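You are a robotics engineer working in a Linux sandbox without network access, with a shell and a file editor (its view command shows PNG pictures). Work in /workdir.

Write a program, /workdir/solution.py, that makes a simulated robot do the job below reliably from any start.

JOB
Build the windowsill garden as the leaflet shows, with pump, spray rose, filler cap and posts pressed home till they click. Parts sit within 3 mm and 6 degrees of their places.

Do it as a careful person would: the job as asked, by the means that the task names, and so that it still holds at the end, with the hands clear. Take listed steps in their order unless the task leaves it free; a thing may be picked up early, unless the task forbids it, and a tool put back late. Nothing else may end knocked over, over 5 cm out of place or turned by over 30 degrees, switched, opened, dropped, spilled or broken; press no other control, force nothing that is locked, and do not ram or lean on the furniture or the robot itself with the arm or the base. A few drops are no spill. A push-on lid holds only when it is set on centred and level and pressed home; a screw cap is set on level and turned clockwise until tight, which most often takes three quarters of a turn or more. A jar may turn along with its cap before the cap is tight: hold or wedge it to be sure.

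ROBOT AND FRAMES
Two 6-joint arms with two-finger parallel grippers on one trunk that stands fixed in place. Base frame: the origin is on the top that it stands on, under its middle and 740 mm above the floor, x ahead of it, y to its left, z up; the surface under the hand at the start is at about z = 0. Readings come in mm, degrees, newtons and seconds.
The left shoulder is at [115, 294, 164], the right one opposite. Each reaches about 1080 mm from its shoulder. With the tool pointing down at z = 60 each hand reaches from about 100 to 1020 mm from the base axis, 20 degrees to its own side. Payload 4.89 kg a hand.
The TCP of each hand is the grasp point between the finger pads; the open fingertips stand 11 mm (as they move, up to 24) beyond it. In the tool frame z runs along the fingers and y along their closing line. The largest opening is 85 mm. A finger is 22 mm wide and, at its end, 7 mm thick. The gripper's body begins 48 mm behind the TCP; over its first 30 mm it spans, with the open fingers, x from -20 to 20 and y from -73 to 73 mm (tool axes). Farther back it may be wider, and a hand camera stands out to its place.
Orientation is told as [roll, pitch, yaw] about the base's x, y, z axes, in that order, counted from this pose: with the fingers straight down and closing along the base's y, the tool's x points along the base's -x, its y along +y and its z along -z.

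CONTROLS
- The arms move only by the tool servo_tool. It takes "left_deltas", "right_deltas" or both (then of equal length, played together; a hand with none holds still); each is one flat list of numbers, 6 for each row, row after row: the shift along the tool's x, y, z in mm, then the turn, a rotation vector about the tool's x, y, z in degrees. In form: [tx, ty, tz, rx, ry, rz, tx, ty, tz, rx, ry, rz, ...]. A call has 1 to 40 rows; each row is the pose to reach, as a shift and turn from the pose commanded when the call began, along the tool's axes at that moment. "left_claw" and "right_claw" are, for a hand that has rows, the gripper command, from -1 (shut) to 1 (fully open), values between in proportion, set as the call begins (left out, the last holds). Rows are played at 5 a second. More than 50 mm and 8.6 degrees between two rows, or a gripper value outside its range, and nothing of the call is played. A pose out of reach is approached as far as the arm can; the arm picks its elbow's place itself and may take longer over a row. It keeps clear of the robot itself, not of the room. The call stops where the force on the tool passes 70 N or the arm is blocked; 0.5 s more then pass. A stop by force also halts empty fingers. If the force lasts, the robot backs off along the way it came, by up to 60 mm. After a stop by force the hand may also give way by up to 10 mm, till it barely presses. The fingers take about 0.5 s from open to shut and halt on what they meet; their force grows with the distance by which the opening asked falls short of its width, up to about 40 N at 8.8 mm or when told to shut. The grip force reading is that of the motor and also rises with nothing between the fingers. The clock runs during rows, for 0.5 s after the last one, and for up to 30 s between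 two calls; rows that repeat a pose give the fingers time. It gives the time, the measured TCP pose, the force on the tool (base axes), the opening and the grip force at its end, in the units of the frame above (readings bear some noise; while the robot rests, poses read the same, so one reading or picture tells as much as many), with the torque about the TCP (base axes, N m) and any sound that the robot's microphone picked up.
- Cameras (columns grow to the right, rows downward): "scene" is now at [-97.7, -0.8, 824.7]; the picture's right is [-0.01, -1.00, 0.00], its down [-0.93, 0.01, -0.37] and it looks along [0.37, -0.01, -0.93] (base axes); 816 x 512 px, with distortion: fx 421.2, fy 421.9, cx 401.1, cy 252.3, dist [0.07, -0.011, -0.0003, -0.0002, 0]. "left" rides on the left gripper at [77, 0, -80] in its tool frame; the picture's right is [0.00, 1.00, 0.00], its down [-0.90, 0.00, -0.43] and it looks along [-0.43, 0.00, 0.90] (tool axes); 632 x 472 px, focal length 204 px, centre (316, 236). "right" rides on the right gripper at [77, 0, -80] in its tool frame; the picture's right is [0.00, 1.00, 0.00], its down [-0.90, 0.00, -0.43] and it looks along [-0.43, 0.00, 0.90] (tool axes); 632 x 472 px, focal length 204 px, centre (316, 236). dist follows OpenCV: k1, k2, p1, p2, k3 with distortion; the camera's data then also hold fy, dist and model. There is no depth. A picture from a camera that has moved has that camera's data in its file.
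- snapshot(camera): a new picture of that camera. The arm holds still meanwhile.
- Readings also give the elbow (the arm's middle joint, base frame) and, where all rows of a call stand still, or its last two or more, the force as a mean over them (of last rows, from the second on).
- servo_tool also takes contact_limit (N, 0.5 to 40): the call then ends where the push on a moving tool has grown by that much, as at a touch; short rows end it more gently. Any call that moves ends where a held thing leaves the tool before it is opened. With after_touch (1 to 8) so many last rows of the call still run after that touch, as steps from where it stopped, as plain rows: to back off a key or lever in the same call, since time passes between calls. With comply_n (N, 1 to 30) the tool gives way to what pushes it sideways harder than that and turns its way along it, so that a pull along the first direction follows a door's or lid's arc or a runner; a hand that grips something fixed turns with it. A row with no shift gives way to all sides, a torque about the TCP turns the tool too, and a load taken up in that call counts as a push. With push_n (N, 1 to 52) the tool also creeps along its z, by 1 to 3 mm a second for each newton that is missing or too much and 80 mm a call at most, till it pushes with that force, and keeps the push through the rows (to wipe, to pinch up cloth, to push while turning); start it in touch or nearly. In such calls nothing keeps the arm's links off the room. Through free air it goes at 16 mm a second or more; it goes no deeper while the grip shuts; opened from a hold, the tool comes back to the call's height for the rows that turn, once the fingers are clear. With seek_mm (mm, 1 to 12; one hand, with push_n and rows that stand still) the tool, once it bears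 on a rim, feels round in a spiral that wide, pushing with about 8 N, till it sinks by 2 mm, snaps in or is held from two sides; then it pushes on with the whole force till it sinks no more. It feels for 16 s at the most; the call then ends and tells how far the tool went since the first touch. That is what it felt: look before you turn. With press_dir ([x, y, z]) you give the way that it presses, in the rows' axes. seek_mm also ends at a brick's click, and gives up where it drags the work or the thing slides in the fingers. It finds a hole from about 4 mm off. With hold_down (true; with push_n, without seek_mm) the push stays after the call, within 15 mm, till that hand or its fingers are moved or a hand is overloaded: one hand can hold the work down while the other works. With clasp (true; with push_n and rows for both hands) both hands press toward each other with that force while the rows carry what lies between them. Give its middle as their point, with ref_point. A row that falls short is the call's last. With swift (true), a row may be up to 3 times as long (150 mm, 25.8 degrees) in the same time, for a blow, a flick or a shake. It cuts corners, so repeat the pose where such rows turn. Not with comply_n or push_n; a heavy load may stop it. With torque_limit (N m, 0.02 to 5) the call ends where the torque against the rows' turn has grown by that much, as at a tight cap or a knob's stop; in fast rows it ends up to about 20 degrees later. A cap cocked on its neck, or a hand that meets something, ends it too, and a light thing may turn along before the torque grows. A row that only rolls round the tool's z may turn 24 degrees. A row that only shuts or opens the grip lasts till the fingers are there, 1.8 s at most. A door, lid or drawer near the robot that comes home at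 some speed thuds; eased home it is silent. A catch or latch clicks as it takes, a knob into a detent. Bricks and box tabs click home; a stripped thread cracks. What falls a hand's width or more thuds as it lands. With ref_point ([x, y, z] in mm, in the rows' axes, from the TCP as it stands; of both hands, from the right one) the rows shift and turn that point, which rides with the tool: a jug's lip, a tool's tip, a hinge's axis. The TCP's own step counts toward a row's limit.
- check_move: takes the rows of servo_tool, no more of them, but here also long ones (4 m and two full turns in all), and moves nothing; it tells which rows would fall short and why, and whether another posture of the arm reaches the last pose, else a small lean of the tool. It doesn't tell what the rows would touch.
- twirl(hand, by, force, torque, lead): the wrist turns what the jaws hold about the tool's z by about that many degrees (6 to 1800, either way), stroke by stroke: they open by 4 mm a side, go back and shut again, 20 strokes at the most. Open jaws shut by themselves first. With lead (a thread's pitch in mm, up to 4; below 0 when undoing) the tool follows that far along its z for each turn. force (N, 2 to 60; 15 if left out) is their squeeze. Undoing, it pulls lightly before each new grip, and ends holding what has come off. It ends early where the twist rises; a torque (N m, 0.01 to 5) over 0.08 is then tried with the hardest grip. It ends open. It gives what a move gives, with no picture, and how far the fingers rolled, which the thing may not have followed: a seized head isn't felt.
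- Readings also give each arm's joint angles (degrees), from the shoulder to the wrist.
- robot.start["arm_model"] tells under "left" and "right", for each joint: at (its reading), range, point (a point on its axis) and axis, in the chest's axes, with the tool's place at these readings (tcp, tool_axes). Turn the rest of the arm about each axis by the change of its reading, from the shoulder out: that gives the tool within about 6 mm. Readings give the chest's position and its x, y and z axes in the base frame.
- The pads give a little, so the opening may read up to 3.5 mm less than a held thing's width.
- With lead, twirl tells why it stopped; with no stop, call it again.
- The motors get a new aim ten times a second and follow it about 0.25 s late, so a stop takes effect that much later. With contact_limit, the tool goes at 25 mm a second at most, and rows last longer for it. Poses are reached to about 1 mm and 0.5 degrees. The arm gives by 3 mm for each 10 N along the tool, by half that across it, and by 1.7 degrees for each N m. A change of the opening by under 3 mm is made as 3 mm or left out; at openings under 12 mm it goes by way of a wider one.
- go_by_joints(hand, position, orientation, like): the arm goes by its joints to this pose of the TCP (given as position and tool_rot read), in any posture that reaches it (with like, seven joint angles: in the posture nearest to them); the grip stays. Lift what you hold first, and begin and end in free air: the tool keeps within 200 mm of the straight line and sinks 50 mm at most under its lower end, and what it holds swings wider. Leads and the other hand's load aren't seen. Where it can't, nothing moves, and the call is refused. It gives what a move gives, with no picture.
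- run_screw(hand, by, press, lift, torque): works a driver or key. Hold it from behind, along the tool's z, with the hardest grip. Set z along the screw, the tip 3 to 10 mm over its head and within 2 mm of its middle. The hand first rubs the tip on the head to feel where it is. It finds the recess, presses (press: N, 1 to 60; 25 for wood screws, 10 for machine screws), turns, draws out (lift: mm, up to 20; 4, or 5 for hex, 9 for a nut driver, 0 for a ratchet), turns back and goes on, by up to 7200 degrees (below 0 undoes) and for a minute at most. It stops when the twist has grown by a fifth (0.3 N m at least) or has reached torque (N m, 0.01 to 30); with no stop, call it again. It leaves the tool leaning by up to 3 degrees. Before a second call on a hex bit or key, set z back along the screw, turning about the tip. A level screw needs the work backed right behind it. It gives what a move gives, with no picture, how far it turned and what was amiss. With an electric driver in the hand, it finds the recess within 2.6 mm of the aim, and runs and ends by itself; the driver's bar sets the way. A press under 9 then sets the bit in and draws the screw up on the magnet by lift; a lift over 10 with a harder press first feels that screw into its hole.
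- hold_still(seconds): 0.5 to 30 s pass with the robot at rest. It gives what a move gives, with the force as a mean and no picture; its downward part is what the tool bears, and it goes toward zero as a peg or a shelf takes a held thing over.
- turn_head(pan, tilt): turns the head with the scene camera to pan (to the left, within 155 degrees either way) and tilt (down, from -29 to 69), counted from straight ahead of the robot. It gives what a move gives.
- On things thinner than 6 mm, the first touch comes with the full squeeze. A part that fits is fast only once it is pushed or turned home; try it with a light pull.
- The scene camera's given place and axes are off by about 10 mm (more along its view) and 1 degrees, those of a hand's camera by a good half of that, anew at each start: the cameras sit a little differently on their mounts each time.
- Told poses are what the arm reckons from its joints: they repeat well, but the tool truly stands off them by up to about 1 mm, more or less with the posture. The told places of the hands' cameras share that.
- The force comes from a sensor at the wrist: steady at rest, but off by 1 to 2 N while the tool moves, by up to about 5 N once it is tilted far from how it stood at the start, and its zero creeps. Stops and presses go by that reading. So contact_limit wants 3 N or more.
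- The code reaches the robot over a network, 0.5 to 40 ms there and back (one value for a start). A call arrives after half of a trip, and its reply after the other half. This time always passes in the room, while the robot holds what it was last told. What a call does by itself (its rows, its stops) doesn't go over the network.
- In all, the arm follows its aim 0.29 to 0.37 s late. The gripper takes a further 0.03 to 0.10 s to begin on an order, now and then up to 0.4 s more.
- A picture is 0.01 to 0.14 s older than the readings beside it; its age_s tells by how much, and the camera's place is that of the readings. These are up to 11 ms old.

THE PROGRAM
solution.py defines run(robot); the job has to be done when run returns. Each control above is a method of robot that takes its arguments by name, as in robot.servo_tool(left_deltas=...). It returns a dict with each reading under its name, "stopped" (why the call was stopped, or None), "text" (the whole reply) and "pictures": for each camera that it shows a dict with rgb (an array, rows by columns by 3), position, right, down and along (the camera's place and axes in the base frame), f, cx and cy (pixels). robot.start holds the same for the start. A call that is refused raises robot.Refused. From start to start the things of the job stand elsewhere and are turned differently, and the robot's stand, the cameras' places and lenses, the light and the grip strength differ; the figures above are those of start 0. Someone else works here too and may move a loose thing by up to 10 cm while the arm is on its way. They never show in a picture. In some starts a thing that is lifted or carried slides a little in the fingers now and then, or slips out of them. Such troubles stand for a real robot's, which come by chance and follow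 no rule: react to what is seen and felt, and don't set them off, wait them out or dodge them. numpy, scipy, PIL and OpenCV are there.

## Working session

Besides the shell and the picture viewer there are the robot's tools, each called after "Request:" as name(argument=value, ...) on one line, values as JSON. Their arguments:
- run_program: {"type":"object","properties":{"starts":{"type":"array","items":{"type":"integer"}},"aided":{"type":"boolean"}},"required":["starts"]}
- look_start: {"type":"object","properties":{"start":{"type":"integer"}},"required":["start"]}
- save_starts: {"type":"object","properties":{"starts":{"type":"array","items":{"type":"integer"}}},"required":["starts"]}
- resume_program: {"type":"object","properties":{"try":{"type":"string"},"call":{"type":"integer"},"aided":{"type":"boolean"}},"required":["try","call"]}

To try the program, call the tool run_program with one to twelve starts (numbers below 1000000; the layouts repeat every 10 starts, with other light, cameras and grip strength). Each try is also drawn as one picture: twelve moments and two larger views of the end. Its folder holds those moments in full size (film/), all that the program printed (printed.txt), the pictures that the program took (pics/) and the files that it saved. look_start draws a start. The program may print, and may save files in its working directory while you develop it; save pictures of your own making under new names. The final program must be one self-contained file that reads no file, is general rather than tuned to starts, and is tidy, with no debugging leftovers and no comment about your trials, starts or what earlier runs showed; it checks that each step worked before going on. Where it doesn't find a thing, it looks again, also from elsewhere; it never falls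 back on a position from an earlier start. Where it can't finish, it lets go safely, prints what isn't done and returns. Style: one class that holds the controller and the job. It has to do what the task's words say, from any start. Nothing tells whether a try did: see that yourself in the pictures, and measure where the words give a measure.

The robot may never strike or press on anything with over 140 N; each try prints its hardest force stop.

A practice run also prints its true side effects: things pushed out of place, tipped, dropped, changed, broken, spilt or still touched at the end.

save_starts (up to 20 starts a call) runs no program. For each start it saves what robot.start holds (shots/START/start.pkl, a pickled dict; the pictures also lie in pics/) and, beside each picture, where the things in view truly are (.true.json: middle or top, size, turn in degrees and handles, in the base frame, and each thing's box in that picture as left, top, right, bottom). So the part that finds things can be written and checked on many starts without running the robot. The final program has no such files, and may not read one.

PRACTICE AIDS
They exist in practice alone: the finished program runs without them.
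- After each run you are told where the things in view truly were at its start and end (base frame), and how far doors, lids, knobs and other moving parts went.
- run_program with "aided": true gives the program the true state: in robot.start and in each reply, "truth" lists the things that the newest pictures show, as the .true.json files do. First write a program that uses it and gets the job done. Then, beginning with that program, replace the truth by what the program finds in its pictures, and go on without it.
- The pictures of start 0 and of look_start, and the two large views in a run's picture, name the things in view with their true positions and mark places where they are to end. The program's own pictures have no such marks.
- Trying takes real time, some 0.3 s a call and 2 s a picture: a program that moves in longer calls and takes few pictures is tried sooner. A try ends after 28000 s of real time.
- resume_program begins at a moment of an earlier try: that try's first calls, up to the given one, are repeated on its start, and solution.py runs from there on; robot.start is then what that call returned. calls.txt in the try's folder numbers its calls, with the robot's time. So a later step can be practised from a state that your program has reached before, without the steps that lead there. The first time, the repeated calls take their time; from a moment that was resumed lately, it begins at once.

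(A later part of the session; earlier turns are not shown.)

```bash
cd /workdir; cat src/00_head.py src/05_math.py src/07_shapes.py src/08_parts.py src/10_class.py src/20_arm.py src/30_motion.py
```

```text
"""Builds the windowsill garden with two arms, guided by the hand cameras and the wrist forces.

Lengths are in mm, angles in degrees, forces in N. A pose is a 4 x 4 matrix.
"""
from itertools import product
from types import SimpleNamespace

import cv2
import numpy as np
from scipy.optimize import least_squares
from scipy.spatial.transform import Rotation

HANDS = ('left', 'right')
UP = np.array([0.0, 0.0, 1.0])

# The right arm; the left one is its mirror image.
SHOULDER = np.array([60.0, -420.0, 163.9])
UPPER_ARM, FOREARM, WRIST_SIDE, WRIST_LINK, HAND_LENGTH = 425.0, 392.0, 134.0, 100.0, 242.1
JOINT_LOW = np.array([-166.0, -91.0, 9.0, -62.0, 14.0, -171.0])
JOINT_HIGH = np.array([166.0, 108.0, 158.0, 269.0, 166.0, 171.0])
JOINT_WEIGHT = np.array([1.0, 1.0, 0.7, 0.4, 0.4, 0.25])
PARKED = np.array([-25.0, -25.0, 80.0, 55.0, 90.0, -25.0])
PARKINGS = [PARKED + [turned, 0, 0, 0, 0, 0] for turned in (0, -50, 50)]
DOWNWARD = np.diag([-1.0, 1.0, -1.0, 1.0])
FULL_OPENING = 85.0
CAMERA = np.array([77.0, 0.0, -80.0])  # in the tool frame
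SIGHT = np.array([-0.309, 0.0, 0.951])  # a line of sight that passes well clear of the fingers
TRAVEL_MARGIN = 12.0
OUT_OF_REACH = 'out of reach'
TABLE = np.array([625.0, 476.0])  # half its length and depth
PART_HEIGHT = 66.0  # travel stays above loose parts, wherever they are
SURE, PRESENT = 0.6, 0.42  # the scores from which a new sighting is believed, and a thing counts as still there

CLOSE = 370.0  # the range within which a picture tells the small parts apart
HOVER = 95.0  # how far above a grasp the hand comes to look
PLAY, RELEASE = 14.0, 8.0  # how much wider than a part the fingers open to take it and to let it go
RELAY = 5.0  # the cost of setting a part down for a new grip
SPOT_TURNS = 12
BEYOND = 5.0  # how far past its expected end the hand feels for a contact
GIVE = np.array([0.15, 0.15, 0.3])  # of the arm along the tool's axes, in mm per N
# Where a part is tried, along the tool's x and y; the camera is least sure of x.
PROBES = sorted(((x + 0.55 * (row % 2), 0.9 * row) for x in np.arange(-3, 4) * 1.1 for row in range(-2, 3)),
                key=lambda probe: np.hypot(probe[0], 1.5 * probe[1]))[:16]


def shift(x=0.0, y=0.0, z=0.0):
    pose = np.eye(4)
    pose[:3, 3] = x, y, z
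    return pose


def turn(axis, degrees):
    """The turn about 'x', 'y' or 'z'; an array of angles gives a stack of poses."""
    angle = np.radians(degrees)
    i, j = {'x': (1, 2), 'y': (2, 0), 'z': (0, 1)}[axis]
    pose = np.broadcast_to(np.eye(4), np.shape(angle) + (4, 4)).copy()
    pose[..., i, i] = pose[..., j, j] = np.cos(angle)
    pose[..., j, i] = np.sin(angle)
    pose[..., i, j] = -np.sin(angle)
    return pose


def twist(six):
    """The pose given by a shift and a rotation vector."""
    pose = shift(*six[:3])
    pose[:3, :3] = Rotation.from_rotvec(six[3:], degrees=True).as_matrix()
    return pose


def untwist(pose):
    return np.r_[pose[:3, 3], Rotation.from_matrix(pose[:3, :3]).as_rotvec(degrees=True)]


def flat_poses(x, y, yaw, z=0.0):
    """Upright poses; arrays give a stack of them."""
    x, y, yaw, z = np.broadcast_arrays(x, y, yaw, z)
    poses = turn('z', yaw)
    poses[..., 0, 3], poses[..., 1, 3], poses[..., 2, 3] = x, y, z
    return poses


def inverse(pose):
    return np.linalg.inv(pose)


def carry(pose, points):
    """Points moved by a pose, or by each of a stack of poses."""
    return np.asarray(points, float) @ np.swapaxes(pose[..., :3, :3], -1, -2) + pose[..., None, :3, 3]


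def heading(pose):
    return np.degrees(np.arctan2(pose[1, 0], pose[0, 0]))


def tilt_of(pose):
    return np.degrees(np.arccos(np.clip(pose[2, 2], -1, 1)))


def wrap(degrees):
    return (degrees + 180.0) % 360.0 - 180.0


def norm(vectors):
    return np.linalg.norm(vectors, axis=-1)


def balls(start, end, radius, count):
    """A row of balls (x, y, z, radius)."""
    return np.c_[np.linspace(start, end, count), np.full(count, radius)]


def block(x, y, half_x, half_y, bottom, top, radius=0.0):
    """An upright box, grown sideways by radius: x, y, yaw, half sizes, radius, bottom, top."""
    return [x, y, 0.0, half_x, half_y, radius, bottom, top]


def drum(radius, bottom, top, x=0.0, y=0.0):
    return block(x, y, 0.0, 0.0, bottom, top, radius)


def distance_to_blocks(points, blocks):
    """The distance of each point to each block; below zero inside."""
    x, y, yaw, half_x, half_y, radius, bottom, top = np.asarray(blocks, np.float32).T
    px, py, pz = (np.asarray(points[..., k, None], np.float32) for k in range(3))
    cos, sin = np.cos(np.radians(yaw)), np.sin(np.radians(yaw))
    u = np.abs((px - x) * cos + (py - y) * sin) - half_x
    v = np.abs((py - y) * cos - (px - x) * sin) - half_y
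    side = np.sqrt(np.maximum(u, 0) ** 2 + np.maximum(v, 0) ** 2) + np.minimum(np.maximum(u, v), 0) - radius
    height = np.maximum(bottom - pz, pz - top)
    return np.sqrt(np.maximum(side, 0) ** 2 + np.maximum(height, 0) ** 2) + np.minimum(np.maximum(side, height), 0)


def gap_between(centres_a, radii_a, centres_b, radii_b):
    """The least gap between two sets of balls, for each entry of a stack."""
    squared = ((centres_a ** 2).sum(-1)[..., None] + (centres_b ** 2).sum(-1)[..., None, :]
               - 2 * centres_a @ np.swapaxes(centres_b, -1, -2))
    return (np.sqrt(np.maximum(squared, 0)) - radii_a[:, None] - radii_b).min(axis=(-1, -2))


def fingertip(opening):
    """How far the fingertips stand beyond the TCP."""
    return np.sqrt(57.5 ** 2 - (opening / 2 - 5.5) ** 2) - 33.0



def circle(radius, z, x=0.0, y=0.0, start=0.0, end=360.0):
    """Points along an arc, each with its direction."""
    count = int(np.clip(radius * (end - start) / 150, (end - start) / 20, 48))
    angle = np.radians(start + (np.arange(count) + 0.5) / count * (end - start))
    cos, sin = np.cos(angle), np.sin(angle)
    return np.c_[x + radius * cos, y + radius * sin, z + 0 * cos, -sin, cos, 0 * cos]


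def line(start, end):
    """Points along a straight edge, each with its direction."""
    start, span = np.array(start, float), np.subtract(end, start)
    count = int(np.clip(norm(span) / 3, 3, 30))
    along = (np.arange(count)[:, None] + 0.5) / count
    return np.c_[start + along * span, np.tile(span / norm(span), (count, 1))]


def rectangle(half_x, half_y, z, corner=1.0, x=0.0, y=0.0):
    """The straight parts of a level rectangle."""
    a, b = half_x - corner, half_y - corner
    edges = [line([x - a, y + side * half_y, z], [x + a, y + side * half_y, z]) for side in (-1, 1)]
    edges += [line([x + side * half_x, y - b, z], [x + side * half_x, y + b, z]) for side in (-1, 1)]
    return np.concatenate(edges)


def cuboid(half_x, half_y, bottom, top, corner=1.0):
    uprights = [line([a * half_x, b * half_y, bottom + corner], [a * half_x, b * half_y, top - corner])
                for a in (-1, 1) for b in (-1, 1)]
    return np.concatenate([rectangle(half_x, half_y, z, corner) for z in (bottom, top)] + uprights)


def shape(edges, blocks=(), cones=(), **more):
    """A thing as it stands upright on the origin.

    edges are its sharp edges, blocks fill it, cones are its round sides (radius and z, below and above).
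    pieces span the convex parts that have its colour, marks are the edges by which it is searched for, and
    rests are the turns that lay it down in the ways it can rest. A hollow thing hides none of its edges.
    """
    blocks = list(blocks)
    for low_radius, bottom, high_radius, top in cones:
        slices = int(abs(high_radius - low_radius) / 1.5) + 1
        radii, levels = np.linspace(low_radius, high_radius, slices + 1), np.linspace(bottom, top, slices + 1)
        blocks += [drum(min(radii[k:k + 2]), levels[k], levels[k + 1]) for k in range(slices)]
    edges = np.concatenate(edges)
    form = SimpleNamespace(edges=edges, blocks=np.array(blocks, float), cones=cones, hollow=False, colour=None,
                           pieces=[edges], marks=edges, rests=[], count=1, round=bool(cones))
    vars(form).update(more)
    form.pieces = [piece[:, :3] for piece in form.pieces]
    form.paint = np.concatenate(form.pieces)
    form.middle = form.paint.mean(0)
    hull = np.r_[edges[:, :3], form.paint]
    form.stances = [np.eye(4)] + [shift(*-carry(rest, [form.middle])[0, :2], -carry(rest, hull)[:, 2].min()) @ rest
                                  for rest in form.rests]
    sides = [line(turn('z', angle)[:3, :3] @ [cone[0], 0, cone[1]], turn('z', angle)[:3, :3] @ [cone[2], 0, cone[3]])[:, :3]
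             for cone in cones for angle in (0, 120, 240)]
    hull, form.skin = np.concatenate([hull] + sides), hull[:1]
    while len(form.skin) < 48:
        form.skin = np.r_[form.skin, hull[None, norm(hull[:, None] - form.skin).min(1).argmax()]]
    return form


def tank_shape():
    """The label is on the side toward -y."""
    edges = [rectangle(140, 70, 68, 14), rectangle(137.4, 67.4, 68, 12)]
    blocks = [block(0, 0, 140, 70, 0, 5)]
    for side in (-1, 1):
        edges += [circle(12.5, 50, side * 153, 0, -40 - side * 90, 220 - side * 90), circle(7, 50, side * 153)]
        blocks += [block(0, side * 68.5, 136, 1.5, 0, 68), block(side * 138.5, 0, 1.5, 66, 0, 68),
                   drum(12.5, 15, 50, side * 153)]
    marks = np.r_[rectangle(138.7, 68.7, 68, 14)[1::4], circle(8, 50, 153)[::5], circle(8, 50, -153)[::5]]
    label = np.array([(x, -70.5, z) for x in range(-100, 101, 25) for z in (25, 47)])
    return shape(edges, blocks, marks=marks, colour='green', pieces=[label])


def deck_shape():
    """The dipstick's hole is toward -y, the filler neck toward y."""
    holes = [circle(21, 12, x, y) for x, y in POD_PLACES]
    edges = [rectangle(140, 70, 12), circle(6.5, 12, 0, -44), circle(9.5, 22, 0, 44), rectangle(26.5, 6, 32)]
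    blocks = [block(0, 0, 140, 70, 0, 12), block(0, 0, 26.5, 6, 12, 32), drum(11, 12, 22, 0, 44)]
    return shape(edges + holes, blocks, marks=np.r_[edges[0][2::5], np.concatenate(holes)[::4]], colour='green',
                 pieces=[np.r_[edges[0], rectangle(140, 70, 6)]])


def leaflet_shape():
    """The sheet's foot lies along x; it leans back toward y."""
    corners = np.array([[-211, 0, 0], [211, 0, 0], [211, 150.7, 266], [-211, 150.7, 266]], float)
    edges = np.concatenate([line(corners[k - 1], corners[k]) for k in range(4)])
    blocks = [block(0, (z * 0.566 + 193) / 2, 211, (193 - z * 0.566) / 2, z, z + 19) for z in np.arange(14) * 19]
    return shape([edges], blocks, marks=edges[1::3], hollow=True)


def table_shape():
    """The table with what adjoins it: a bench with plants at one end, and a leaning board behind it."""
    blocks = [block(-925, 0, 300, 1500, 0, 165), block(-1000, 0, 250, 1500, 165, 330),
              block(-250, 640, 20, 25, 0, 240), block(250, 640, 20, 25, 0, 240), block(0, 1100, 600, 400, 0, 200)]
    blocks += [block(0, 690 - (z - 140) * 0.3, 292, 18, z, z + 42) for z in range(160, 400, 42)]
    return shape([rectangle(*TABLE, 0, 20)], blocks, hollow=True)


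def turned_shape(cones, lines=(), lean=0.0, painted=0, **more):
    """A round thing. lean is how its axis slopes when it lies; its colour begins with the cone painted."""
    rims = [[circle(cone[0], cone[1]), circle(cone[2], cone[3])] for cone in cones]
    edges = [rims[0][0]] * (len(cones) > 1) + rims[-1] + [circle(*rim) for rim in lines]
    return shape(edges, cones=cones, pieces=[np.concatenate(pair) for pair in rims[painted:]],
                 rests=[turn('y', 90 - lean)] + [turn('y', 180)] * ('colour' in more), **more)


POST_FOOT = 26.0
POD_PLACES = [(x, y) for x in (-98, 98) for y in (-33, 33)]
SHAPES = {
    'table': table_shape(), 'tank': tank_shape(), 'deck': deck_shape(), 'leaflet': leaflet_shape(),
    'holder': shape([cuboid(75, 25, 0, 32)] + [circle(6.1, 32, x) for x in (-50, 0, 50)], [block(0, 0, 75, 25, 0, 32)],
                    marks=cuboid(75, 25, 0, 32)[::4]),
    'bar': shape([cuboid(166, 19, 0, 16), rectangle(140, 6.8, 16), circle(4.2, 16, -153), circle(4.2, 16, 153)],
                 [block(0, 0, 166, 19, 0, 16)], colour='green', pieces=[rectangle(140, 6.8, 16)],
                 marks=np.r_[rectangle(166, 19, 16)[::2], rectangle(140, 6.8, 16)[::2]]),
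    'post': shape([circle(6.9, POST_FOOT), circle(6.9, 148), circle(2.5, 163)],
                  cones=[(5.5, 0, 5.5, POST_FOOT), (6.9, POST_FOOT, 6.9, 148), (3.7, 148, 3.7, 161)],
                  marks=np.concatenate([line([-75, y, 7], [75, y, 7])[::2] for y in (-7, 7)]),
                  rests=[turn('y', 90)], count=2),
    'pump': shape([cuboid(21.4, 15.4, 0.5, 27.5, 2), circle(4.3, 39.6)], [block(0, 0, 21.4, 15.4, 0.5, 27.5)],
                  [(4.4, 28, 4.4, 39.6)], colour='black', pieces=[cuboid(21.4, 15.4, 0.5, 27.5, 0)],
                  rests=[turn('x', 90), turn('y', 90)], round=False),
    'rose': turned_shape([(9.3, 0, 9.3, 16.5), (14, 16.5, 14, 22.7)], lean=16, colour='blue',
                         blocks=[drum(11, 22, 25)]),
    'cap': turned_shape([(15.4, 0, 15.4, 17.5)], colour='yellow'),
    'dipstick': turned_shape([(5.9, 0, 5.9, 56), (10.5, 56, 10.5, 68)], lean=4.7, painted=1, colour='red'),
    'basket': turned_shape([(15, 0, 18.5, 33.7), (24.25, 33.7, 24.25, 45.5)], [(19.9, 45.5)], 15, colour='black', count=4),
    'pod': turned_shape([(13.3, 0, 16.7, 52.4)], lean=3.7, colour='brown', count=4, blocks=[drum(10, 52, 64)]),
    'dome': turned_shape([(27.6, 0, 27.6, 43)], count=4)}
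DECK_FITTINGS = shape([circle(6.5, 12, 0, -44), circle(9.5, 22, 0, 44)], SHAPES['deck'].blocks)
POST_TOPS = shape([circle(radius, z, x) for x in (-153, 153) for radius, z in ((6.9, 0), (3.4, 14))],
                  [drum(radius, bottom, top, x) for x in (-153, 153) for radius, bottom, top in ((6.9, -99, 0), (3.4, 0, 14))])
SMALL_PARTS = ('rose', 'dipstick', 'cap', 'pod', 'basket', 'pump', 'dome')
RIVALS = {'pump': 'basket', 'basket': 'pump', 'cap': 'pod'}  # parts of much the same colour

# How each part is taken, the best way first: its width there, the middle of the grip (x, z), how far the fingertips reach
# past that, and the part's axis along which the fingers close (None for a round part).
GRIPS = {'pump': [(32, 0, 17, 7, 1), (44, 0, 17, 7, 0)], 'rose': [(28, 0, 19.5, 9, None)],
         'deck': [(12, 0, 24, 9, 1)], 'cap': [(31, 0, 11, 6, None)], 'dipstick': [(21, 0, 62, 3.5, None)],
         'basket': [(48.5, 0, 40, 3.5, None)], 'pod': [(33, 0, 50, 4, None)], 'dome': [(55, 0, 32, 10, None)],
         'post': [(13.8, 0, 128, 14, None)], 'bar': [(38, x, 9, 6, 1) for x in (0, -35, 35)]}
SEAT_TILT = {'dome': 16, 'post': 65, 'dipstick': 65, 'deck': 35, 'bar': 35}
SQUEEZE = {'pod': 3.0, 'dome': 3.5, 'basket': 4.0}  # how far under its width a frail part is gripped
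# How far each part goes into its seat, and how much of that may be left when it first bears.
ENTRY = {'pump': (6, 2.3), 'rose': (12, 8), 'deck': (7, 2.3), 'cap': (9, 5), 'dipstick': (55, 50), 'basket': (34, 25),
         'pod': (43, 35), 'dome': (12, 4), 'post': (POST_FOOT, 20), 'bar': (16, 3)}
LONG_PARTS = ('deck', 'bar')  # they hide their seats, and swing in the fingers when one end bears
< truncated lines 293-328 >
...--------- arm model

    @staticmethod
    def mirror(hand):
        return np.diag([1.0, 1.0 if hand == 'right' else -1.0, 1.0, 1.0])

    def links(self, hand, joints):
        """The poses of shoulder, upper arm, forearm, wrist and tool for a stack of joint angles."""
        q = np.atleast_2d(joints).T
        shoulder = shift(*SHOULDER) @ turn('z', q[0])
        upper = shoulder @ turn('y', q[1])
        fore = upper @ shift(z=UPPER_ARM) @ turn('y', q[2])
        wrist = fore @ shift(0, WRIST_SIDE, FOREARM) @ turn('y', -q[3])
        tool = wrist @ shift(WRIST_LINK) @ turn('x', 90 - q[4]) @ turn('z', -q[5]) @ DOWNWARD @ shift(z=HAND_LENGTH)
        side = self.mirror(hand)
        return [side @ shoulder, side @ upper, side @ fore, side @ wrist, side @ tool @ side]

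    def postures(self, hand, poses):
        """The joint angles that put the tool at each pose; NaN where it is out of reach."""
        side = self.mirror(hand)
        poses = side @ np.reshape(poses, (-1, 4, 4)) @ side
        centre = poses[:, :3, 3] - HAND_LENGTH * poses[:, :3, 2] - SHOULDER
        with np.errstate(invalid='ignore'):
            radial = np.sqrt(centre[:, 0] ** 2 + centre[:, 1] ** 2 - WRIST_SIDE ** 2)
            pan = np.degrees(np.arctan2(centre[:, 1], centre[:, 0]) - np.arctan2(WRIST_SIDE, radial))
            rest = turn('z', -pan) @ poses @ DOWNWARD
            pitch = np.arctan2(rest[:, 0, 2], rest[:, 2, 2])
            out, up = radial - WRIST_LINK * np.cos(pitch), centre[:, 2] + WRIST_LINK * np.sin(pitch)
            elbow = np.arccos((out ** 2 + up ** 2 - UPPER_ARM ** 2 - FOREARM ** 2) / (2 * UPPER_ARM * FOREARM))
            lift = np.arctan2(out, up) - np.arctan2(FOREARM * np.sin(elbow), UPPER_ARM + FOREARM * np.cos(elbow))
            joints = np.degrees(np.stack([np.radians(wrap(pan)), lift, elbow, lift + elbow - pitch,
                                          np.arccos(np.clip(-rest[:, 1, 2], -1, 1)),
                                          -np.arctan2(rest[:, 1, 0], rest[:, 1, 1])], 1))
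            joints[~((joints >= JOINT_LOW) & (joints <= JOINT_HIGH)).all(1) | (radial < 40)] = np.nan
        return joints

    @staticmethod
    def hand_balls(opening):
        """Balls that cover the fingers, the gripper's body and the camera, in the tool frame."""
        tip, inner = fingertip(opening), opening / 2
        finger = np.r_[balls([-7.5, inner + 3.5, tip - 3.5], [7.5, inner + 3.5, tip - 3.5], 3.8, 3),
                       balls([-4.5, inner + 6.5, tip - 13], [-4.5, inner + 6.5, tip - 35], 7, 3),
                       balls([4.5, inner + 6.5, tip - 13], [4.5, inner + 6.5, tip - 35], 7, 3),
                       [[0, inner + 16, tip - 54, 16], [0, 52, -72, 21], [0, 18, -72, 24]]]
        body = np.r_[balls([0, 0, -115], [0, 0, -185], 42, 3), [[-42, 0, -105, 28], [81, 0, -100, 22], [52, 0, -114, 14]]]
        return np.r_[finger, finger * [1, -1, 1, 1], body]

    def arm_balls(self, hand, joints, opening, load=None):
        """Centres and radii of the balls that cover shoulder, upper arm, forearm, wrist and hand."""
        covers = [np.r_[balls([0, 0, -90], [0, 0, 0], 66, 3), balls([0, 50, 0], [0, 160, 0], 62, 3)],
                  np.r_[balls([0, 138, 60], [0, 138, 365], 52, 7), balls([0, 25, 425], [0, 165, 425], 60, 3)],
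                  np.r_[[[0, 7, 55, 54]], balls([0, 7, 105], [0, 7, 345], 43, 6)],
                  np.r_[balls([0, -140, 0], [0, -45, 0], 43, 3), balls([-20, 0, 0], [105, 0, 0], 44, 4)],
                  np.r_[self.hand_balls(opening), balls([0, 0, -220], [0, 0, -260], 43, 2)]]
        if load is not None:
            covers[-1] = np.r_[covers[-1], load]
        return [(carry(link, cover[:, :3]), cover[:, 3]) for link, cover in zip(self.links(hand, joints), covers)]

    def clearance(self, hand, joints, blocks, opening=FULL_OPENING, load=None, floor=0.0, beside=PARKED):
        """The least gap to the blocks, the floor and the robot itself, for each set of joint angles.

        beside is the posture of the other arm.
        """
        shoulder, upper, fore, wrist, tool = self.arm_balls(hand, joints, opening, load)
        others = self.arm_balls(self.other(hand), beside, FULL_OPENING)
        centres = np.concatenate([part[0] for part in (upper, fore, wrist, tool)], 1)
        radii = np.concatenate([part[1] for part in (upper, fore, wrist, tool)])
        # The links get more room than the fingers.
        radii = radii + np.where(radii > 30, 10.0, 0.0)
        gaps = [(distance_to_blocks(centres, blocks).min(-1) - radii).min(-1),
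                (distance_to_blocks(shoulder[0][:, -1], blocks) - shoulder[1][-1]).min(-1),
                (centres[..., 2] - radii).min(-1) - floor,
                gap_between(centres, radii, np.concatenate([part[0] for part in others], 1),
                            np.concatenate([part[1] for part in others])) - 25]
        for outer, inner in ((tool, fore), (tool, upper), (tool, shoulder), (wrist, upper), (wrist, shoulder),
                             (fore, shoulder)):
            gaps.append(gap_between(*outer, *inner) - (18 if outer is tool else 6))
        return np.min(gaps, 0)

    # ------------------------------------------------------------------ planning

    @staticmethod
    def between(start, end, step=2.0):
        count = int(np.abs((end - start) * JOINT_WEIGHT).max() / step) + 2
        return np.linspace(start, end, count)

    def at_height(self, hand, joints, low, high=np.inf):
        """The posture with the tool brought between two heights, drawn in toward the shoulder if need be."""
        pose = self.links(hand, joints)[-1][0]
        inward = carry(self.mirror(hand), [SHOULDER])[0, :2] - pose[:2, 3]
        rise = np.clip(pose[2, 3], low, high) - pose[2, 3]
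        found = self.postures(hand, [shift(*inward * drawn / norm(inward), rise) @ pose for drawn in (0, 40, 90, 160)])
        return np.r_[found[np.isfinite(found).all(1)], [joints]][0]

    def plan(self, hand, goal, load):
        """Corner points of a clear way through joint space, or None. A load is carried low where that can be done."""
        start, blocks = self.joints(hand), self.obstacles()

        def gaps(joints, floor=PART_HEIGHT):
            return self.clearance(hand, joints, blocks, self.opening(hand), load, floor, self.joints(self.other(hand)))

        def free(a, b):
            way = self.between(a, b, 1.0)
            # Close to an end that lies in a narrow place, the way may be as narrow as that end.
            needed = np.full(len(way), TRAVEL_MARGIN)
            for end, gap in zip((start, goal), ends):
                needed = np.minimum(needed, gap - 0.5 + np.abs((way - end) * JOINT_WEIGHT).max(1))
            slopes = np.radians(np.cumsum(way[:, 1:4] * [1, 1, -1], 1))
            if (np.sin(slopes) @ [UPPER_ARM, FOREARM, WRIST_LINK]).min() < 35:
                return False
            return (self.links(hand, way)[-1][:, 2, 3].max() < ceiling
                    and all((gaps(way[k::4]) >= needed[k::4]).all() for k in range(min(4, len(way)))))

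        if gaps(goal, 0.0)[0] < 0:
            return None
        ends, level = gaps([start, goal]), self.links(hand, [start, goal])[-1][:, 2, 3].max(initial=170)
        for ceiling in [level + 70] * (load is not None) + [np.inf]:
            for height in (-np.inf, 130, 170, 220, 280, 350, 430, 520):
                way = [start, self.at_height(hand, start, height), self.at_height(hand, goal, height), goal]
                if all(free(a, b) for a, b in zip(way, way[1:])):
                    return self.straighten(way, free)
            way = self.explore(hand, start, goal, free, ceiling)
            if way:
                return self.straighten(way, free)
        return None

    def explore(self, hand, start, goal, free, ceiling):
        """Grows a tree of free moves from each end until the two meet."""
        trees = [[[start]], [[goal]]]
        for tree, root in zip(trees, (start, goal)):
            # Folded up, the arm can swing past the mast.
            folded = [np.r_[root[0], -33, elbow, elbow - 33, 90, root[5]] for elbow in (135, 110, 85)]
            for aim in [self.at_height(hand, root, height) for height in (130, 220, 350)] + folded:
                tree += [way + [aim] for way in tree if free(way[-1], aim)][:1]
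        for attempt in range(1500):
            growing, meeting = trees[::1 - 2 * (attempt % 2)]
            aim = self.random.uniform(JOINT_LOW, JOINT_HIGH)
            if attempt % 4 < 2:
                aim = self.random.normal(growing[self.random.integers(len(growing))][-1], 10 / JOINT_WEIGHT)
            aim[3:5] = self.random.normal([aim[1] + aim[2], 90], 15)
            aim = self.at_height(hand, np.clip(aim, JOINT_LOW, JOINT_HIGH), 120, ceiling - 30)
            for tree in (growing, meeting):
                spans = norm((np.array([way[-1] for way in tree]) - aim) * JOINT_WEIGHT)
                near = tree[spans.argmin()]
                if tree is growing:
                    aim = near[-1] + (aim - near[-1]) * min(1.0, self.random.uniform(5, 35) / spans.min())
                if not free(near[-1], aim):
                    break
                tree.append(near + [aim])
            else:
                return trees[0][-1] + trees[1][-1][-2::-1]
        return None

    @staticmethod
    def straighten(way, free):
        kept, index = [way[0]], 0
        while index < len(way) - 1:
            index = next(k for k in range(len(way) - 1, index, -1) if k == index + 1 or free(way[index], way[k]))
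            kept.append(way[index])
        return kept

    # ------------------------------------------------------------------ readings and motion

    @staticmethod
    def other(hand):
        return 'left' if hand == 'right' else 'right'

    def tool(self, hand):
        pose = shift(*self.state[hand + '_position'])
        pose[:3, :3] = Rotation.from_euler('xyz', self.state[hand + '_tool_rot'], degrees=True).as_matrix()
        return pose @ DOWNWARD

    def joints(self, hand):
        return np.delete(np.array(self.state[hand + '_joint angles'], float), 2)

    def opening(self, hand):
        return float(self.state[hand + '_finger_gap'])

    def force(self, hand):
        return np.array(self.state.get(hand + '_mean force', self.state[hand + '_ft_force']), float)

    def load(self, hand):
        """The force on a hand beyond what it read when it last rested in free air."""
        return self.force(hand) - self.unloaded[hand]

    def call(self, control, **arguments):
        self.state = getattr(self.robot, control)(**arguments)
        self.heard += self.state.get('heard') or ''

    def rest(self, hand):
        """Lets a hand come to rest in free air."""
        self.call('hold_still', seconds=0.5)
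        self.aim[hand], self.unloaded[hand] = self.tool(hand), self.force(hand)

    def play(self, hand, poses, opening=None, **options):
        """Plays tool poses as the rows of servo_tool; tells why it was stopped, or None."""
        if opening is not None:
            options[hand + '_claw'] = float(np.clip(2 * opening / FULL_OPENING - 1, -1, 1))
        while len(poses):
            rows = np.array([untwist(inverse(self.aim[hand]) @ pose) for pose in poses[:40]])
            # Near half a turn the rotation vectors of the rows jump apart, so a new call begins there.
            count = 1 + np.append(norm(np.diff(rows[:, 3:], axis=0)) > 8.3, True).argmax()
            options[hand + '_deltas'] = [round(float(value), 4) for value in rows[:count].ravel()]
            self.call('servo_tool', **options)
            self.aim[hand], poses, stopped = poses[count - 1], poses[count:], self.state['stopped']
            if stopped:
                self.aim[hand] = self.tool(hand) @ shift(*-GIVE * (self.load(hand) @ self.tool(hand)[:3, :3]))
                if self.carried and 'left the tool' in stopped:
                    raise InterruptedError(stopped)
                return stopped
            if OUT_OF_REACH in self.state['text']:
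                self.rest(hand)
                return OUT_OF_REACH
        return None

    def glide(self, hand, goal, step=20.0, **options):
        """Moves the tool along a straight line."""
        start = self.aim[hand]
        move = untwist(inverse(start) @ goal)
        count = int(max(norm(move[:3]) / step, norm(move[3:]) / 5.0)) + 1
        return self.play(hand, [start @ twist(move * k / count) for k in range(1, count + 1)] + [goal], **options)

    def set_opening(self, hand, opening):
        return self.play(hand, [self.aim[hand]] * 3, opening)

    def follow(self, hand, way, pace):
        """Moves along corner points in joint space, easing into each; pace is the longest row in mm."""
        rows = []
        for start, end in zip(way, way[1:]):
            joints = self.between(start, end, 0.5)
            poses = self.links(hand, joints)[-1]
            steps = np.array([untwist(inverse(a) @ b) for a, b in zip(poses, poses[1:])])
            effort = np.max([norm(steps[:, :3]) / pace, norm(steps[:, 3:]) / 7.0,
                             np.abs(np.diff(joints, axis=0)).max(1) / 9.0], 0)
            done = np.r_[0, np.cumsum(effort)]
            speeds = np.r_[0.35, 0.7, np.ones(max(int(done[-1]) - 1, 0)), 0.7, 0.35]
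            shares = np.interp(np.cumsum(speeds) / speeds.sum() * done[-1], done, np.linspace(0, 1, len(done)))
            rows += list(self.links(hand, start + shares[:, None] * (end - start))[-1])
        return self.play(hand, rows + rows[-1:])

    def travel(self, hand, goal, load=None):
        """Takes the tool to a pose on a way that is clear of all that is known."""
        target = self.postures(hand, goal)[0]
        for _ in range(2 if np.isfinite(target).all() else 0):
            way = self.plan(hand, target, load)
            stopped = self.follow(hand, way, 45.0 if load is None else 35.0) if way else OUT_OF_REACH
            if stopped != OUT_OF_REACH:
                return stopped is None
        return False

    def parked(self, hand, posture=PARKED):
        return np.abs(self.joints(hand) - posture).max() < 3

    def park(self, hand, posture=PARKED):
        return self.parked(hand, posture) or self.travel(hand, self.links(hand, posture)[-1][0])

    def make_way(self, hand, beside=PARKED):
        """Parks the other arm, if need be after this one."""
        return self.park(self.other(hand), beside) or self.park(hand) and self.park(self.other(hand), beside)

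    def rise(self, hand):
        """Lifts a hand straight out of surroundings that are not known yet."""
        pose = self.tool(hand)
        inward = carry(self.mirror(hand), [SHOULDER])[0, :2] - pose[:2, 3]
        drawn = inward * max(1 - 560 / norm(inward), 0)
        self.glide(hand, shift(z=max(340 - pose[2, 3], 0)) @ pose, 40)
        self.glide(hand, shift(*drawn, 470 - pose[2, 3]) @ pose, 40)
```

```bash
cd /workdir; cat src/40_vision.py src/45_detect.py
```

```text
    # ------------------------------------------------------------------ pictures and model fitting

    def make_view(self, hand, picture):
        axes = np.stack([picture[name] for name in ('right', 'down', 'along')], 1)
        told = shift(*picture['position'])
        told[:3, :3] = Rotation.from_matrix(axes).as_matrix()
        return SimpleNamespace(hand=hand, told=told, tool=self.tool(hand), opening=self.opening(hand),
                               joints={name: self.joints(name) for name in HANDS},
                               focal=np.array([picture['f'], picture.get('fy', picture['f'])]),
                               centre=np.array([picture['cx'], picture['cy']]) - 0.5,
                               lens=np.array(picture.get('dist', np.zeros(5)), float),
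                               rgb=np.array(picture['rgb']), maps={})

    def snap(self, hand):
        self.rest(hand)
        self.views.append(self.make_view(hand, self.robot.snapshot(camera=hand)['pictures'][hand]))
        return self.views[-1]

    def camera(self, view):
        return view.told @ self.mount[view.hand]

    def project(self, view, points, camera=None):
        """Pixel places of points; far outside the picture for those behind the camera."""
        camera = self.camera(view) if camera is None else camera
        local = (points - camera[:3, 3]) @ camera[:3, :3]
        flat = np.where(local[..., 2:] > 5, local[..., :2] / np.maximum(local[..., 2:], 5), 9.0)
        if view.lens.any():
            squared = np.minimum((flat ** 2).sum(-1, keepdims=True), 4.0)
            flat = flat * (1 + view.lens[0] * squared + view.lens[1] * squared ** 2)
        return flat * view.focal + view.centre

    @staticmethod
    def sample(image, pixels):
        """An image's values at pixel places of any array shape."""
        flat = np.reshape(pixels, (-1, 2)).astype(np.float32)
        padded = np.resize(flat, (len(flat) // 1024 + 1, 1024, 2))
        values = cv2.remap(image, padded, None, cv2.INTER_LINEAR, borderMode=cv2.BORDER_REPLICATE)
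        return values.reshape((-1,) + image.shape[2:])[:len(flat)].reshape(pixels.shape[:-1] + image.shape[2:])

    @staticmethod
    def contrast(view):
        """The picture as brightness and two stressed colour differences, smoothed."""
        if 'contrast' not in view.maps:
            mix = np.array([[0.33, 0.34, 0.33], [0.7, -0.7, 0.0], [0.3, 0.3, -0.6]], np.float32)
            view.maps['contrast'] = cv2.GaussianBlur(view.rgb.astype(np.float32) @ mix.T, (0, 0), 0.6)
        return view.maps['contrast']

    def unhidden(self, view):
        """The mask of the pixels that are clear of the hand's own fingers."""
        height, width = view.rgb.shape[:2]
        if 'fingers' not in view.maps:
            mask = np.zeros((height, width), np.uint8)
            mask[3:-3, 3:-3] = 1
            tip, inner = fingertip(view.opening), view.opening / 2
            pieces = [[(x, y, z) for x in (-12.5, 12.5) for y in (inner - 1.5, inner + 14) for z in (tip + 1.5, tip - 40)],
                      [(x, y, z) for x in (-20, 20) for y, z in ((inner - 2, tip - 38), (inner + 32, tip - 42),
                                                                 (75, -75), (10, -70))],
                      [(x, y, z) for x in (-38, 38) for y in (0, 40) for z in (-72, -90)] + [(0, 0, -46), (0, 30, -46)]]
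            for piece in pieces:
                for side in (-1, 1):
                    corners = self.project(view, carry(view.tool, np.multiply(piece, [1, side, 1])))
                    cv2.fillConvexPoly(mask, cv2.convexHull(corners.round().astype(np.int32)), 0)
            view.maps['fingers'] = mask
        return view.maps['fingers']

    def uncovered(self, view, pixels):
        return self.sample(self.unhidden(view), pixels) > 0

    @staticmethod
    def outline(form, eye):
        """The edges of a shape that can be seen from a point, both in the shape's own frame."""
        edges = [form.edges]
        for low_radius, bottom, high_radius, top in form.cones:
            slope = (high_radius - low_radius) / (top - bottom)
            cosine = (low_radius + slope * (eye[2] - bottom)) / max(norm(eye[:2]), 1e-6)
            if abs(cosine) < 0.9:
                for angle in np.arctan2(eye[1], eye[0]) + np.arccos(cosine) * np.array([-1, 1]):
                    out = np.array([np.cos(angle), np.sin(angle), 0])
                    edges.append(line(low_radius * out + bottom * UP, high_radius * out + top * UP))
        edges = np.concatenate(edges)
        if form.hollow:
            return edges
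        rays = eye - edges[:, :3]
        steps = np.r_[np.arange(2.0, 30, 2.0), np.arange(30.0, 150, 3.0)][:, None]
        depth = distance_to_blocks(edges[:, None, :3] + steps * (rays / norm(rays)[:, None])[:, None], form.blocks)
        return edges[depth.min(axis=(1, 2)) > -0.4]

    def in_sight(self, view, points, blocks):
        """Whether points lie in the picture with none of the blocks before them."""
        seen = self.uncovered(view, self.project(view, points))
        if len(blocks) and seen.any():
            eye = self.camera(view)[:3, 3]
            rays = points[seen][:, None] + np.linspace(0.02, 0.9, 28)[:, None] * (eye - points[seen])[:, None]
            near = distance_to_blocks(rays[::6], blocks).min(axis=(0, 1)) < 40
            if near.any():
                seen[seen] = distance_to_blocks(rays, blocks[near]).min(axis=(1, 2)) > 0.0
        return seen

    def cross_edges(self, view, pose, form, offsets, blocks):
        """The visible edges of a shape, their pixel places and normals, and the picture's slopes across them."""
        edges = self.outline(form, carry(inverse(pose), [self.camera(view)[:3, 3]])[0])
        edges = edges[self.in_sight(view, carry(pose, edges[:, :3]), blocks)]
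        pixels = self.project(view, carry(pose, edges[:, :3]))
        along = self.project(view, carry(pose, edges[:, :3] + edges[:, 3:])) - pixels
        along /= np.maximum(norm(along), 1e-6)[:, None]
        across = along[:, ::-1] * [-1, 1]
        places = (pixels[:, None, None] + across[:, None, None] * offsets[:, None, None]
                  + along[:, None, None] * np.array([-1.2, 0, 1.2])[:, None])
        profile = self.sample(self.contrast(view), places).mean(2)
        level = profile[..., 0].mean(1, keepdims=True) + 40
        return edges, pixels, across, norm(profile[:, 2:] - profile[:, :-2]) / level

    def clarity(self, views, pose, form, *ignored):
        """The share of a shape's edges that stand out from their surroundings, however faint they are."""
        offsets = np.arange(-7, 7.1, 0.5)
        slopes = np.concatenate([self.cross_edges(view, pose, form, offsets, self.screens(view, *ignored))[-1]
                                 for view in views])
        if not len(slopes):
            return 0.0
        near = slopes[:, np.abs(offsets[1:-1]) <= 1].max(1)
        around = np.percentile(slopes[:, np.abs(offsets[1:-1]) >= 2], 60, axis=1)
        return np.clip((near - 1.3 * around) / (0.6 * near + 0.004), 0, 1).sum() / (len(slopes) + 3)

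    def match_edges(self, view, pose, form, reach, blocks=()):
        """Looks across each visible edge of a shape for the nearest strong edge in the picture."""
        offsets = np.arange(-reach - 1.5, reach + 1.6, 0.5)
        edges, pixels, across, strength = self.cross_edges(view, pose, form, offsets, blocks)
        before, here, after = strength[:, :-2], strength[:, 1:-1], strength[:, 2:]
        merit = np.where((here >= before) & (here > after), here / (here + 0.08), 0)
        merit = merit * np.exp(-0.5 * (offsets[2:-2] / (0.6 * reach + 0.3)) ** 2)
        rows, best = np.arange(len(edges)), merit.argmax(1)
        before, here, after = before[rows, best], here[rows, best], after[rows, best]
        found = offsets[2:-2][best] + 0.25 * (after - before) / np.maximum(2 * here - before - after, 1e-6)
        weight = np.where(merit[rows, best] > 0, here ** 2 / (here ** 2 + 0.025 ** 2), 0)
        found = np.where(weight > 0, found, 0)
        return SimpleNamespace(view=view, edges=edges, pixels=pixels + across * found[:, None], across=across,
                               weight=weight, offset=found)

    def trace(self, view, thing):
        """A shape made of those edges of a thing that a picture shows, each set just where it is seen."""
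        match = self.match_edges(view, thing.pose, thing.form, 2, self.screens(view, thing))
        camera = inverse(thing.pose) @ self.camera(view)
        depth = (match.edges[:, :3] - camera[:3, 3]) @ camera[:3, 2]
        match.edges[:, :3] += (match.across * (match.offset * depth)[:, None] / view.focal) @ camera[:3, :2].T
        return SimpleNamespace(edges=match.edges[match.weight > 0.4], cones=(), hollow=True)

    def misfit(self, match, pose, camera=None, softness=0.6):
        """Weighted pixel distances to the matched edges, with large ones softened."""
        away = ((self.project(match.view, carry(pose, match.edges[:, :3]), camera) - match.pixels) * match.across).sum(1)
        return np.sign(away) * np.sqrt(match.weight * np.log1p((away / softness) ** 2))

    def fit(self, views, pose, form, spread, reaches=(5, 3, 1.5), ignored=(), frame=None):
        """Fits a shape's pose to the pictures; also tells the share of its edges that the pictures bear out.

        spread is the doubt about each of the three shifts and turns, in the given frame or at the shape's origin.
        """
        frame = shift(*pose[:3, 3]) if frame is None else frame
        spread, local = np.array(spread, float), inverse(frame) @ pose
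        free = np.eye(6)[spread > 0] * spread

        def posed(values):
            return frame @ twist(values @ free) @ local

        def matched(values, reach):
            return [self.match_edges(view, posed(values), form, reach, blocks) for view, blocks in zip(views, screens)]

        values, screens = np.zeros(len(free)), [self.screens(view, *ignored) for view in views]
        for reach in reaches:
            matches = matched(values, reach)
            values = least_squares(lambda trial: np.concatenate(
                [trial] + [self.misfit(match, posed(trial), None, 0.3 * reach) for match in matches]),
                values, max_nfev=12).x
        return posed(values), self.support(matched(values, 1.5))

    def edge_map(self, view, slack):
        """For eight directions, how much more of an edge lies within slack pixels than is usual nearby."""
        if ('edges', slack) not in view.maps:
            image = cv2.GaussianBlur(self.contrast(view), (0, 0), 0.55)
            level = cv2.blur(image[..., 0], (9, 9)) + 40
            dx, dy = (cv2.Sobel(image, cv2.CV_32F, a, 1 - a, scale=1 / 8) for a in (1, 0))
            xx, xy, yy = (cv2.GaussianBlur((a * b).sum(-1), (0, 0), 0.7) for a, b in ((dx, dx), (dx, dy), (dy, dy)))
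            disc = cv2.getStructuringElement(cv2.MORPH_ELLIPSE, (2 * slack + 1,) * 2)
            layers = []
            for angle in np.arange(8) * np.pi / 8:
                cos, sin = float(np.cos(angle)), float(np.sin(angle))
                along = np.sqrt(np.maximum(cos * cos * xx + 2 * cos * sin * xy + sin * sin * yy, 0))
                across = np.sqrt(np.maximum(xx + yy - along ** 2, 0))
                strength = np.maximum(across - 1.5 * along, 0) / level
                layer = cv2.dilate(strength / (strength + 0.015), disc)
                layers.append(layer - 0.7 * cv2.GaussianBlur(layer, (0, 0), 5 + slack))
            view.maps['edges', slack] = (np.array(layers) * 125).astype(np.int8)
        return view.maps['edges', slack]

    def edge_evidence(self, view, poses, edges, slack):
        """For each pose, the summed edge strength along the given edges and the number of them in the picture."""
        total, count = [], []
        layers = self.edge_map(view, slack)
        for first in range(0, len(poses), 4000):
            some = poses[first:first + 4000]
            pixels = self.project(view, carry(some, edges[:, :3]))
            along = self.project(view, carry(some, edges[:, :3] + edges[:, 3:])) - pixels
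            layer = np.rint(np.arctan2(along[..., 1], along[..., 0]) * 8 / np.pi).astype(int) % 8
            seen = self.uncovered(view, pixels)
            column, row = np.moveaxis(np.rint(pixels * seen[..., None]).astype(int), -1, 0)
            total.append((layers[layer, row, column] * seen).sum(1, dtype=float) / 125)
            count.append(seen.sum(1))
        return np.concatenate(total), np.concatenate(count)

    def rate(self, views, poses, edges, slack):
        total, count = np.sum([self.edge_evidence(view, poses, edges, slack) for view in views], 0)
        return total / (count + 0.7 * len(edges))

    def search(self, views, form, centre, reach, step, yaw_step, slack, by_colour=False):
        """The likeliest upright poses of a shape within reach (x, y, yaw) of a pose, best first."""
        def around(pose, halves, steps):
            axes = [np.arange(-int(half / by), int(half / by) + 1) * by for half, by in zip(halves, steps)]
            return pose @ flat_poses(*[axis.ravel() for axis in np.meshgrid(*axes)])

        steps = np.array([step, step, yaw_step])
        poses = around(centre, reach, steps)
        if by_colour:
            spots = carry(poses, np.linspace(form.paint.min(0), form.paint.max(0), 7))
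            colour = sum(self.sample(self.tint(view, form.colour), self.project(view, spots))
                         * self.uncovered(view, self.project(view, spots)).astype(np.float32) for view in views)
            poses = poses[np.argsort(-np.sqrt(colour).sum(1))[:8000]]
        rating, found = self.rate(views, poses, form.marks, slack), []
        for _ in range(6):
            best = poses[rating.argmax()]
            rating[(norm(poses[:, :2, 3] - best[:2, 3]) < 2.5 * step)
                   & (poses[:, :2, 0] @ best[:2, 0] > np.cos(np.radians(2.5 * yaw_step)))] = -1
            fine = around(best, steps, steps / 3)
            fine_rating = self.rate(views, fine, form.marks, slack - 2)
            found.append((fine_rating.max(), fine[fine_rating.argmax()]))
        return [pose for _, pose in sorted(found, key=lambda one: -one[0])]

    def calibrate(self, views, things, reaches):
        """Fits both cameras' mounts and the places of upright things to the same pictures."""
        scale = np.array([6.0, 6.0, 10.0, 0.8, 0.8, 0.8])
        for reach in reaches:
            matches = [(index, self.match_edges(view, thing.pose, SHAPES[thing.kind], reach, self.screens(view, thing)))
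                       for index, thing in enumerate(things) for view in views]

            def unpack(values):
                return ({hand: twist(part * scale) for hand, part in zip(HANDS, values[:12].reshape(2, 6))},
                        [thing.pose @ flat_poses(*part) for thing, part in zip(things, values[12:].reshape(-1, 3))])

            def misfits(values):
                mounts, poses = unpack(values)
                return np.concatenate([values[:12], values[12:] / 20] + [
                    self.misfit(match, poses[index], match.view.told @ mounts[match.view.hand], 0.3 * reach)
                    for index, match in matches if len(match.edges)])

            start = np.concatenate([untwist(self.mount[hand]) / scale for hand in HANDS] + [np.zeros(3 * len(things))])
            self.mount, poses = unpack(least_squares(misfits, start, max_nfev=8).x)
            for thing, pose in zip(things, poses):
                thing.pose = pose
        for view in views:
            view.maps.pop('fingers', None)
        return {hand: self.support([match for _, match in matches if match.view.hand == hand]) for hand in HANDS}

    @staticmethod
    def support(matches):
        """The share of the matched edges that lie where they were looked for."""
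        shares = np.concatenate([[]] + [match.weight * np.exp(-0.5 * match.offset ** 2) for match in matches])
        return shares.sum() / (len(shares) + 3)


    # ------------------------------------------------------------------ finding things

    def balance(self, views, table):
        """Takes the table's colour as each camera sees it."""
        grid = carry(table.pose, [(x, y, 0) for x in range(-600, 601, 40) for y in range(-440, 441, 40)])
        for hand in HANDS:
            seen = np.concatenate([self.sample(view.rgb, self.project(view, grid[self.in_sight(view, grid, ())]))
                                   for view in views if view.hand == hand])
            tone = np.log(seen[seen.max(1) < max(245, np.percentile(seen.max(1), 20))] + 12.0)
            self.table_tone[hand] = np.float32(np.median(tone - tone.mean(1, keepdims=True), 0))

    def tint(self, view, colour):
        """How much each pixel has of a colour; the step from the table to a thing of that colour is about 1."""
        if colour not in view.maps:
            tones = np.log(cv2.GaussianBlur(view.rgb, (0, 0), 0.6) + np.float32(12)) - self.table_tone[view.hand]
            red, green, blue = np.moveaxis(tones, -1, 0)
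            hues = red - green, blue - (red + green) / 2
            share = np.prod([np.clip(np.minimum(hue - low, high - hue) / 0.16 + 0.5, 0, 1)
                             for hue, (low, high) in zip(hues, COLOURS[colour])], 0)
            view.maps[colour] = np.uint8(50 * np.maximum(share * (5.6 - green) / 0.7 if colour == 'black' else share, 0))
        return view.maps[colour] / np.float32(50)

    def silhouette(self, view, pose, form):
        """Pixel places round the coloured part of a shape, and the outward directions there."""
        hulls = [cv2.convexHull(np.float32(self.project(view, carry(pose, piece))))[:, 0] for piece in form.pieces]
        found = []
        for hull in hulls:
            ring = np.r_[hull, hull[:1]]
            lengths = np.r_[0, np.cumsum(norm(np.diff(ring, axis=0)))]
            points = np.transpose([np.interp(np.arange(32) / 32 * lengths[-1], lengths, axis) for axis in ring.T])
            along = np.roll(points, -1, 0) - np.roll(points, 1, 0)
            outward = along[:, ::-1] * [1, -1] / np.maximum(norm(along), 1e-6)[:, None]
            found += [np.r_[point, way] for point, way in zip(points, outward)
                      if all(cv2.pointPolygonTest(other, tuple(point + 1.5 * way), False) < 0 for other in hulls)]
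        return np.hsplit(np.reshape(found, (-1, 4)), 2)

    def fill(self, view, pose, form, offsets=((0, 0, 0),)):
        """The share of a shape's outline at which its colour ends, for each of some small shifts."""
        points, outward = self.silhouette(view, pose, form)
        middle = carry(pose, [form.middle])
        points = points + (self.project(view, middle + offsets) - self.project(view, middle))[:, None]
        inner, outer, farther = (self.sample(self.tint(view, form.colour), points + reach * outward)
                                 for reach in (-1.7, 1.7, 4.5))
        seen = self.uncovered(view, points + 4.5 * outward)
        return (np.clip((inner - np.maximum(outer, farther)) / 0.45, 0, 1) * seen).sum(1) / (seen.sum(1) + 3)

    def remoteness(self, view, points):
        """The distance from the camera to points, counted as longer where the view of them is flat."""
        rays = self.camera(view)[:3, 3] - points
        return norm(rays) / np.clip(1.4 * rays[..., 2] / norm(rays), 0.1, 1)

    def witnesses(self, views, pose, form, *ignored):
        """The nearest few views that show most of a shape."""
        points = carry(pose, (form.paint[::len(form.paint) // 12 + 1] + form.middle) / 2 + UP)
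        ranges = [self.remoteness(view, points.mean(0)) for view in views]
        found = [(distance, view) for distance, view in sorted(zip(ranges, views), key=lambda pair: pair[0])
                 if self.in_sight(view, points, self.screens(view, *ignored)).mean() > 0.6]
        return [view for distance, view in found[:4] if distance < 2 * found[0][0]]

    def settle(self, views, pose, form, *ignored, reaches=(4, 3, 2, 1.5)):
        """Fits a resting shape to the pictures; gives its pose and how well they bear it out."""
        spin = 0 if form.round and abs(pose[2, 2]) > 0.99 else 8
        pose, support = self.fit(views, pose, form, (6, 6, 0, 0, 0, spin), reaches, ignored)
        if form.colour is None:
            return pose, self.clarity(views, pose, form, *ignored)
        return pose, (support + np.mean([self.fill(view, pose, form) for view in views])) / 2

    def hints(self, views, form, stance, places):
        """For places on the table, how much the pictures speak for a shape there."""
        middle, sizes = carry(stance, [form.middle])[0], np.ptp(form.paint, axis=0)
        compass = circle(1.0, 0)[::2, :2]
        total, weights = np.zeros(len(places)), np.full(len(places), 0.05)
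        for view in views:
            eye = self.camera(view)[:3, 3]
            ranges = norm(places + middle - eye)
            near = self.in_sight(view, places + middle, ()) & (ranges < 800)
            if not near.any():
                continue
            if form.colour:
                pixels = self.project(view, places[near] + middle)[:, None]
                inner, outer = (self.sample(self.tint(view, form.colour), pixels + compass * (
                    size * view.focal[0] / ranges[near])[:, None, None]).mean(1)
                    for size in (0.3 * sizes.min(), 0.9 * sizes.max()))
                values = np.clip(inner - outer, -0.3, 1.5)
            else:
                toward = np.degrees(np.arctan2(*(eye - places[near]).T[1::-1]))
                edges = self.outline(form, np.array([400.0, 0, 500]))[::2]
                poses = flat_poses(*places[near].T[:2], toward, places[near, 2])
                values = self.edge_evidence(view, poses, edges, 1 + (eye[2] < 350))[0] / len(edges)
            weight = np.minimum(350 / self.remoteness(view, places[near]), 1) ** 2
            total[near] += weight * values
            weights[near] += weight
        return total / weights

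    def lay(self, views, form, stance, place):
        """The few poses near a place in which a resting shape best meets the pictures."""
        offsets = np.array([shift(x, y) for x in range(-16, 17, 2) for y in range(-16, 17, 2)])
        found = []
        for yaw in [0] if form.round and abs(stance[2, 2]) > 0.99 else range(0, 360, 12):
            pose = flat_poses(*place[:2], yaw, place[2]) @ stance
            poses, rating = offsets @ pose, 0
            for view in views:
                eye = carry(inverse(pose), [self.camera(view)[:3, 3]])[0]
                edges = self.outline(form, eye)[::2]
                rating = rating + self.edge_evidence(view, poses, edges, 1 + (norm(eye) < 350))[0] / len(edges)
                if form.colour:
                    rating += self.fill(view, pose, form, offsets[:, :3, 3]) / 2
            found.append((rating.max(), poses[rating.argmax()]))
        return [pose for _, pose in sorted(found, key=lambda one: -one[0])[:4]]

    def identify(self, views, kind, stances, place):
        """Score, kind and pose of what best explains the pictures of a place: that part, or one that looks like it."""
        rivals = [(kind, stance) for stance in stances]
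        rivals += [(RIVALS[kind], stance) for stance in SHAPES[RIVALS[kind]].stances[:2]] if kind in RIVALS else []
        seeing = self.witnesses(views, shift(*place) @ stances[0], SHAPES[kind])
        found = [(score, name, pose) for name, stance in rivals if seeing
                 for first in self.lay(seeing, SHAPES[name], stance, place)
                 for pose, score in [self.settle(seeing, first, SHAPES[name])]]
        return max(found, key=lambda one: one[0], default=(0.0, kind, None))

    def sightings(self, views, kind, places, stances):
        """Score, kind and pose of what is seen at the places that most look like a kind of part."""
        form, found = SHAPES[kind], []
        rating = np.max([self.hints(views, form, stance, places) for stance in stances], 0)
        least = max(0.4 * rating.max(initial=0), 0.1 if form.colour else 0.04)
        while len(found) < 8 and rating.max(initial=0) > least:
            place = places[rating.argmax()]
            rating[norm(places - place) < 30] = 0
            found.append(self.identify(views, kind, stances, place))
        return [one for one in found if one[0] > 0.35]
```

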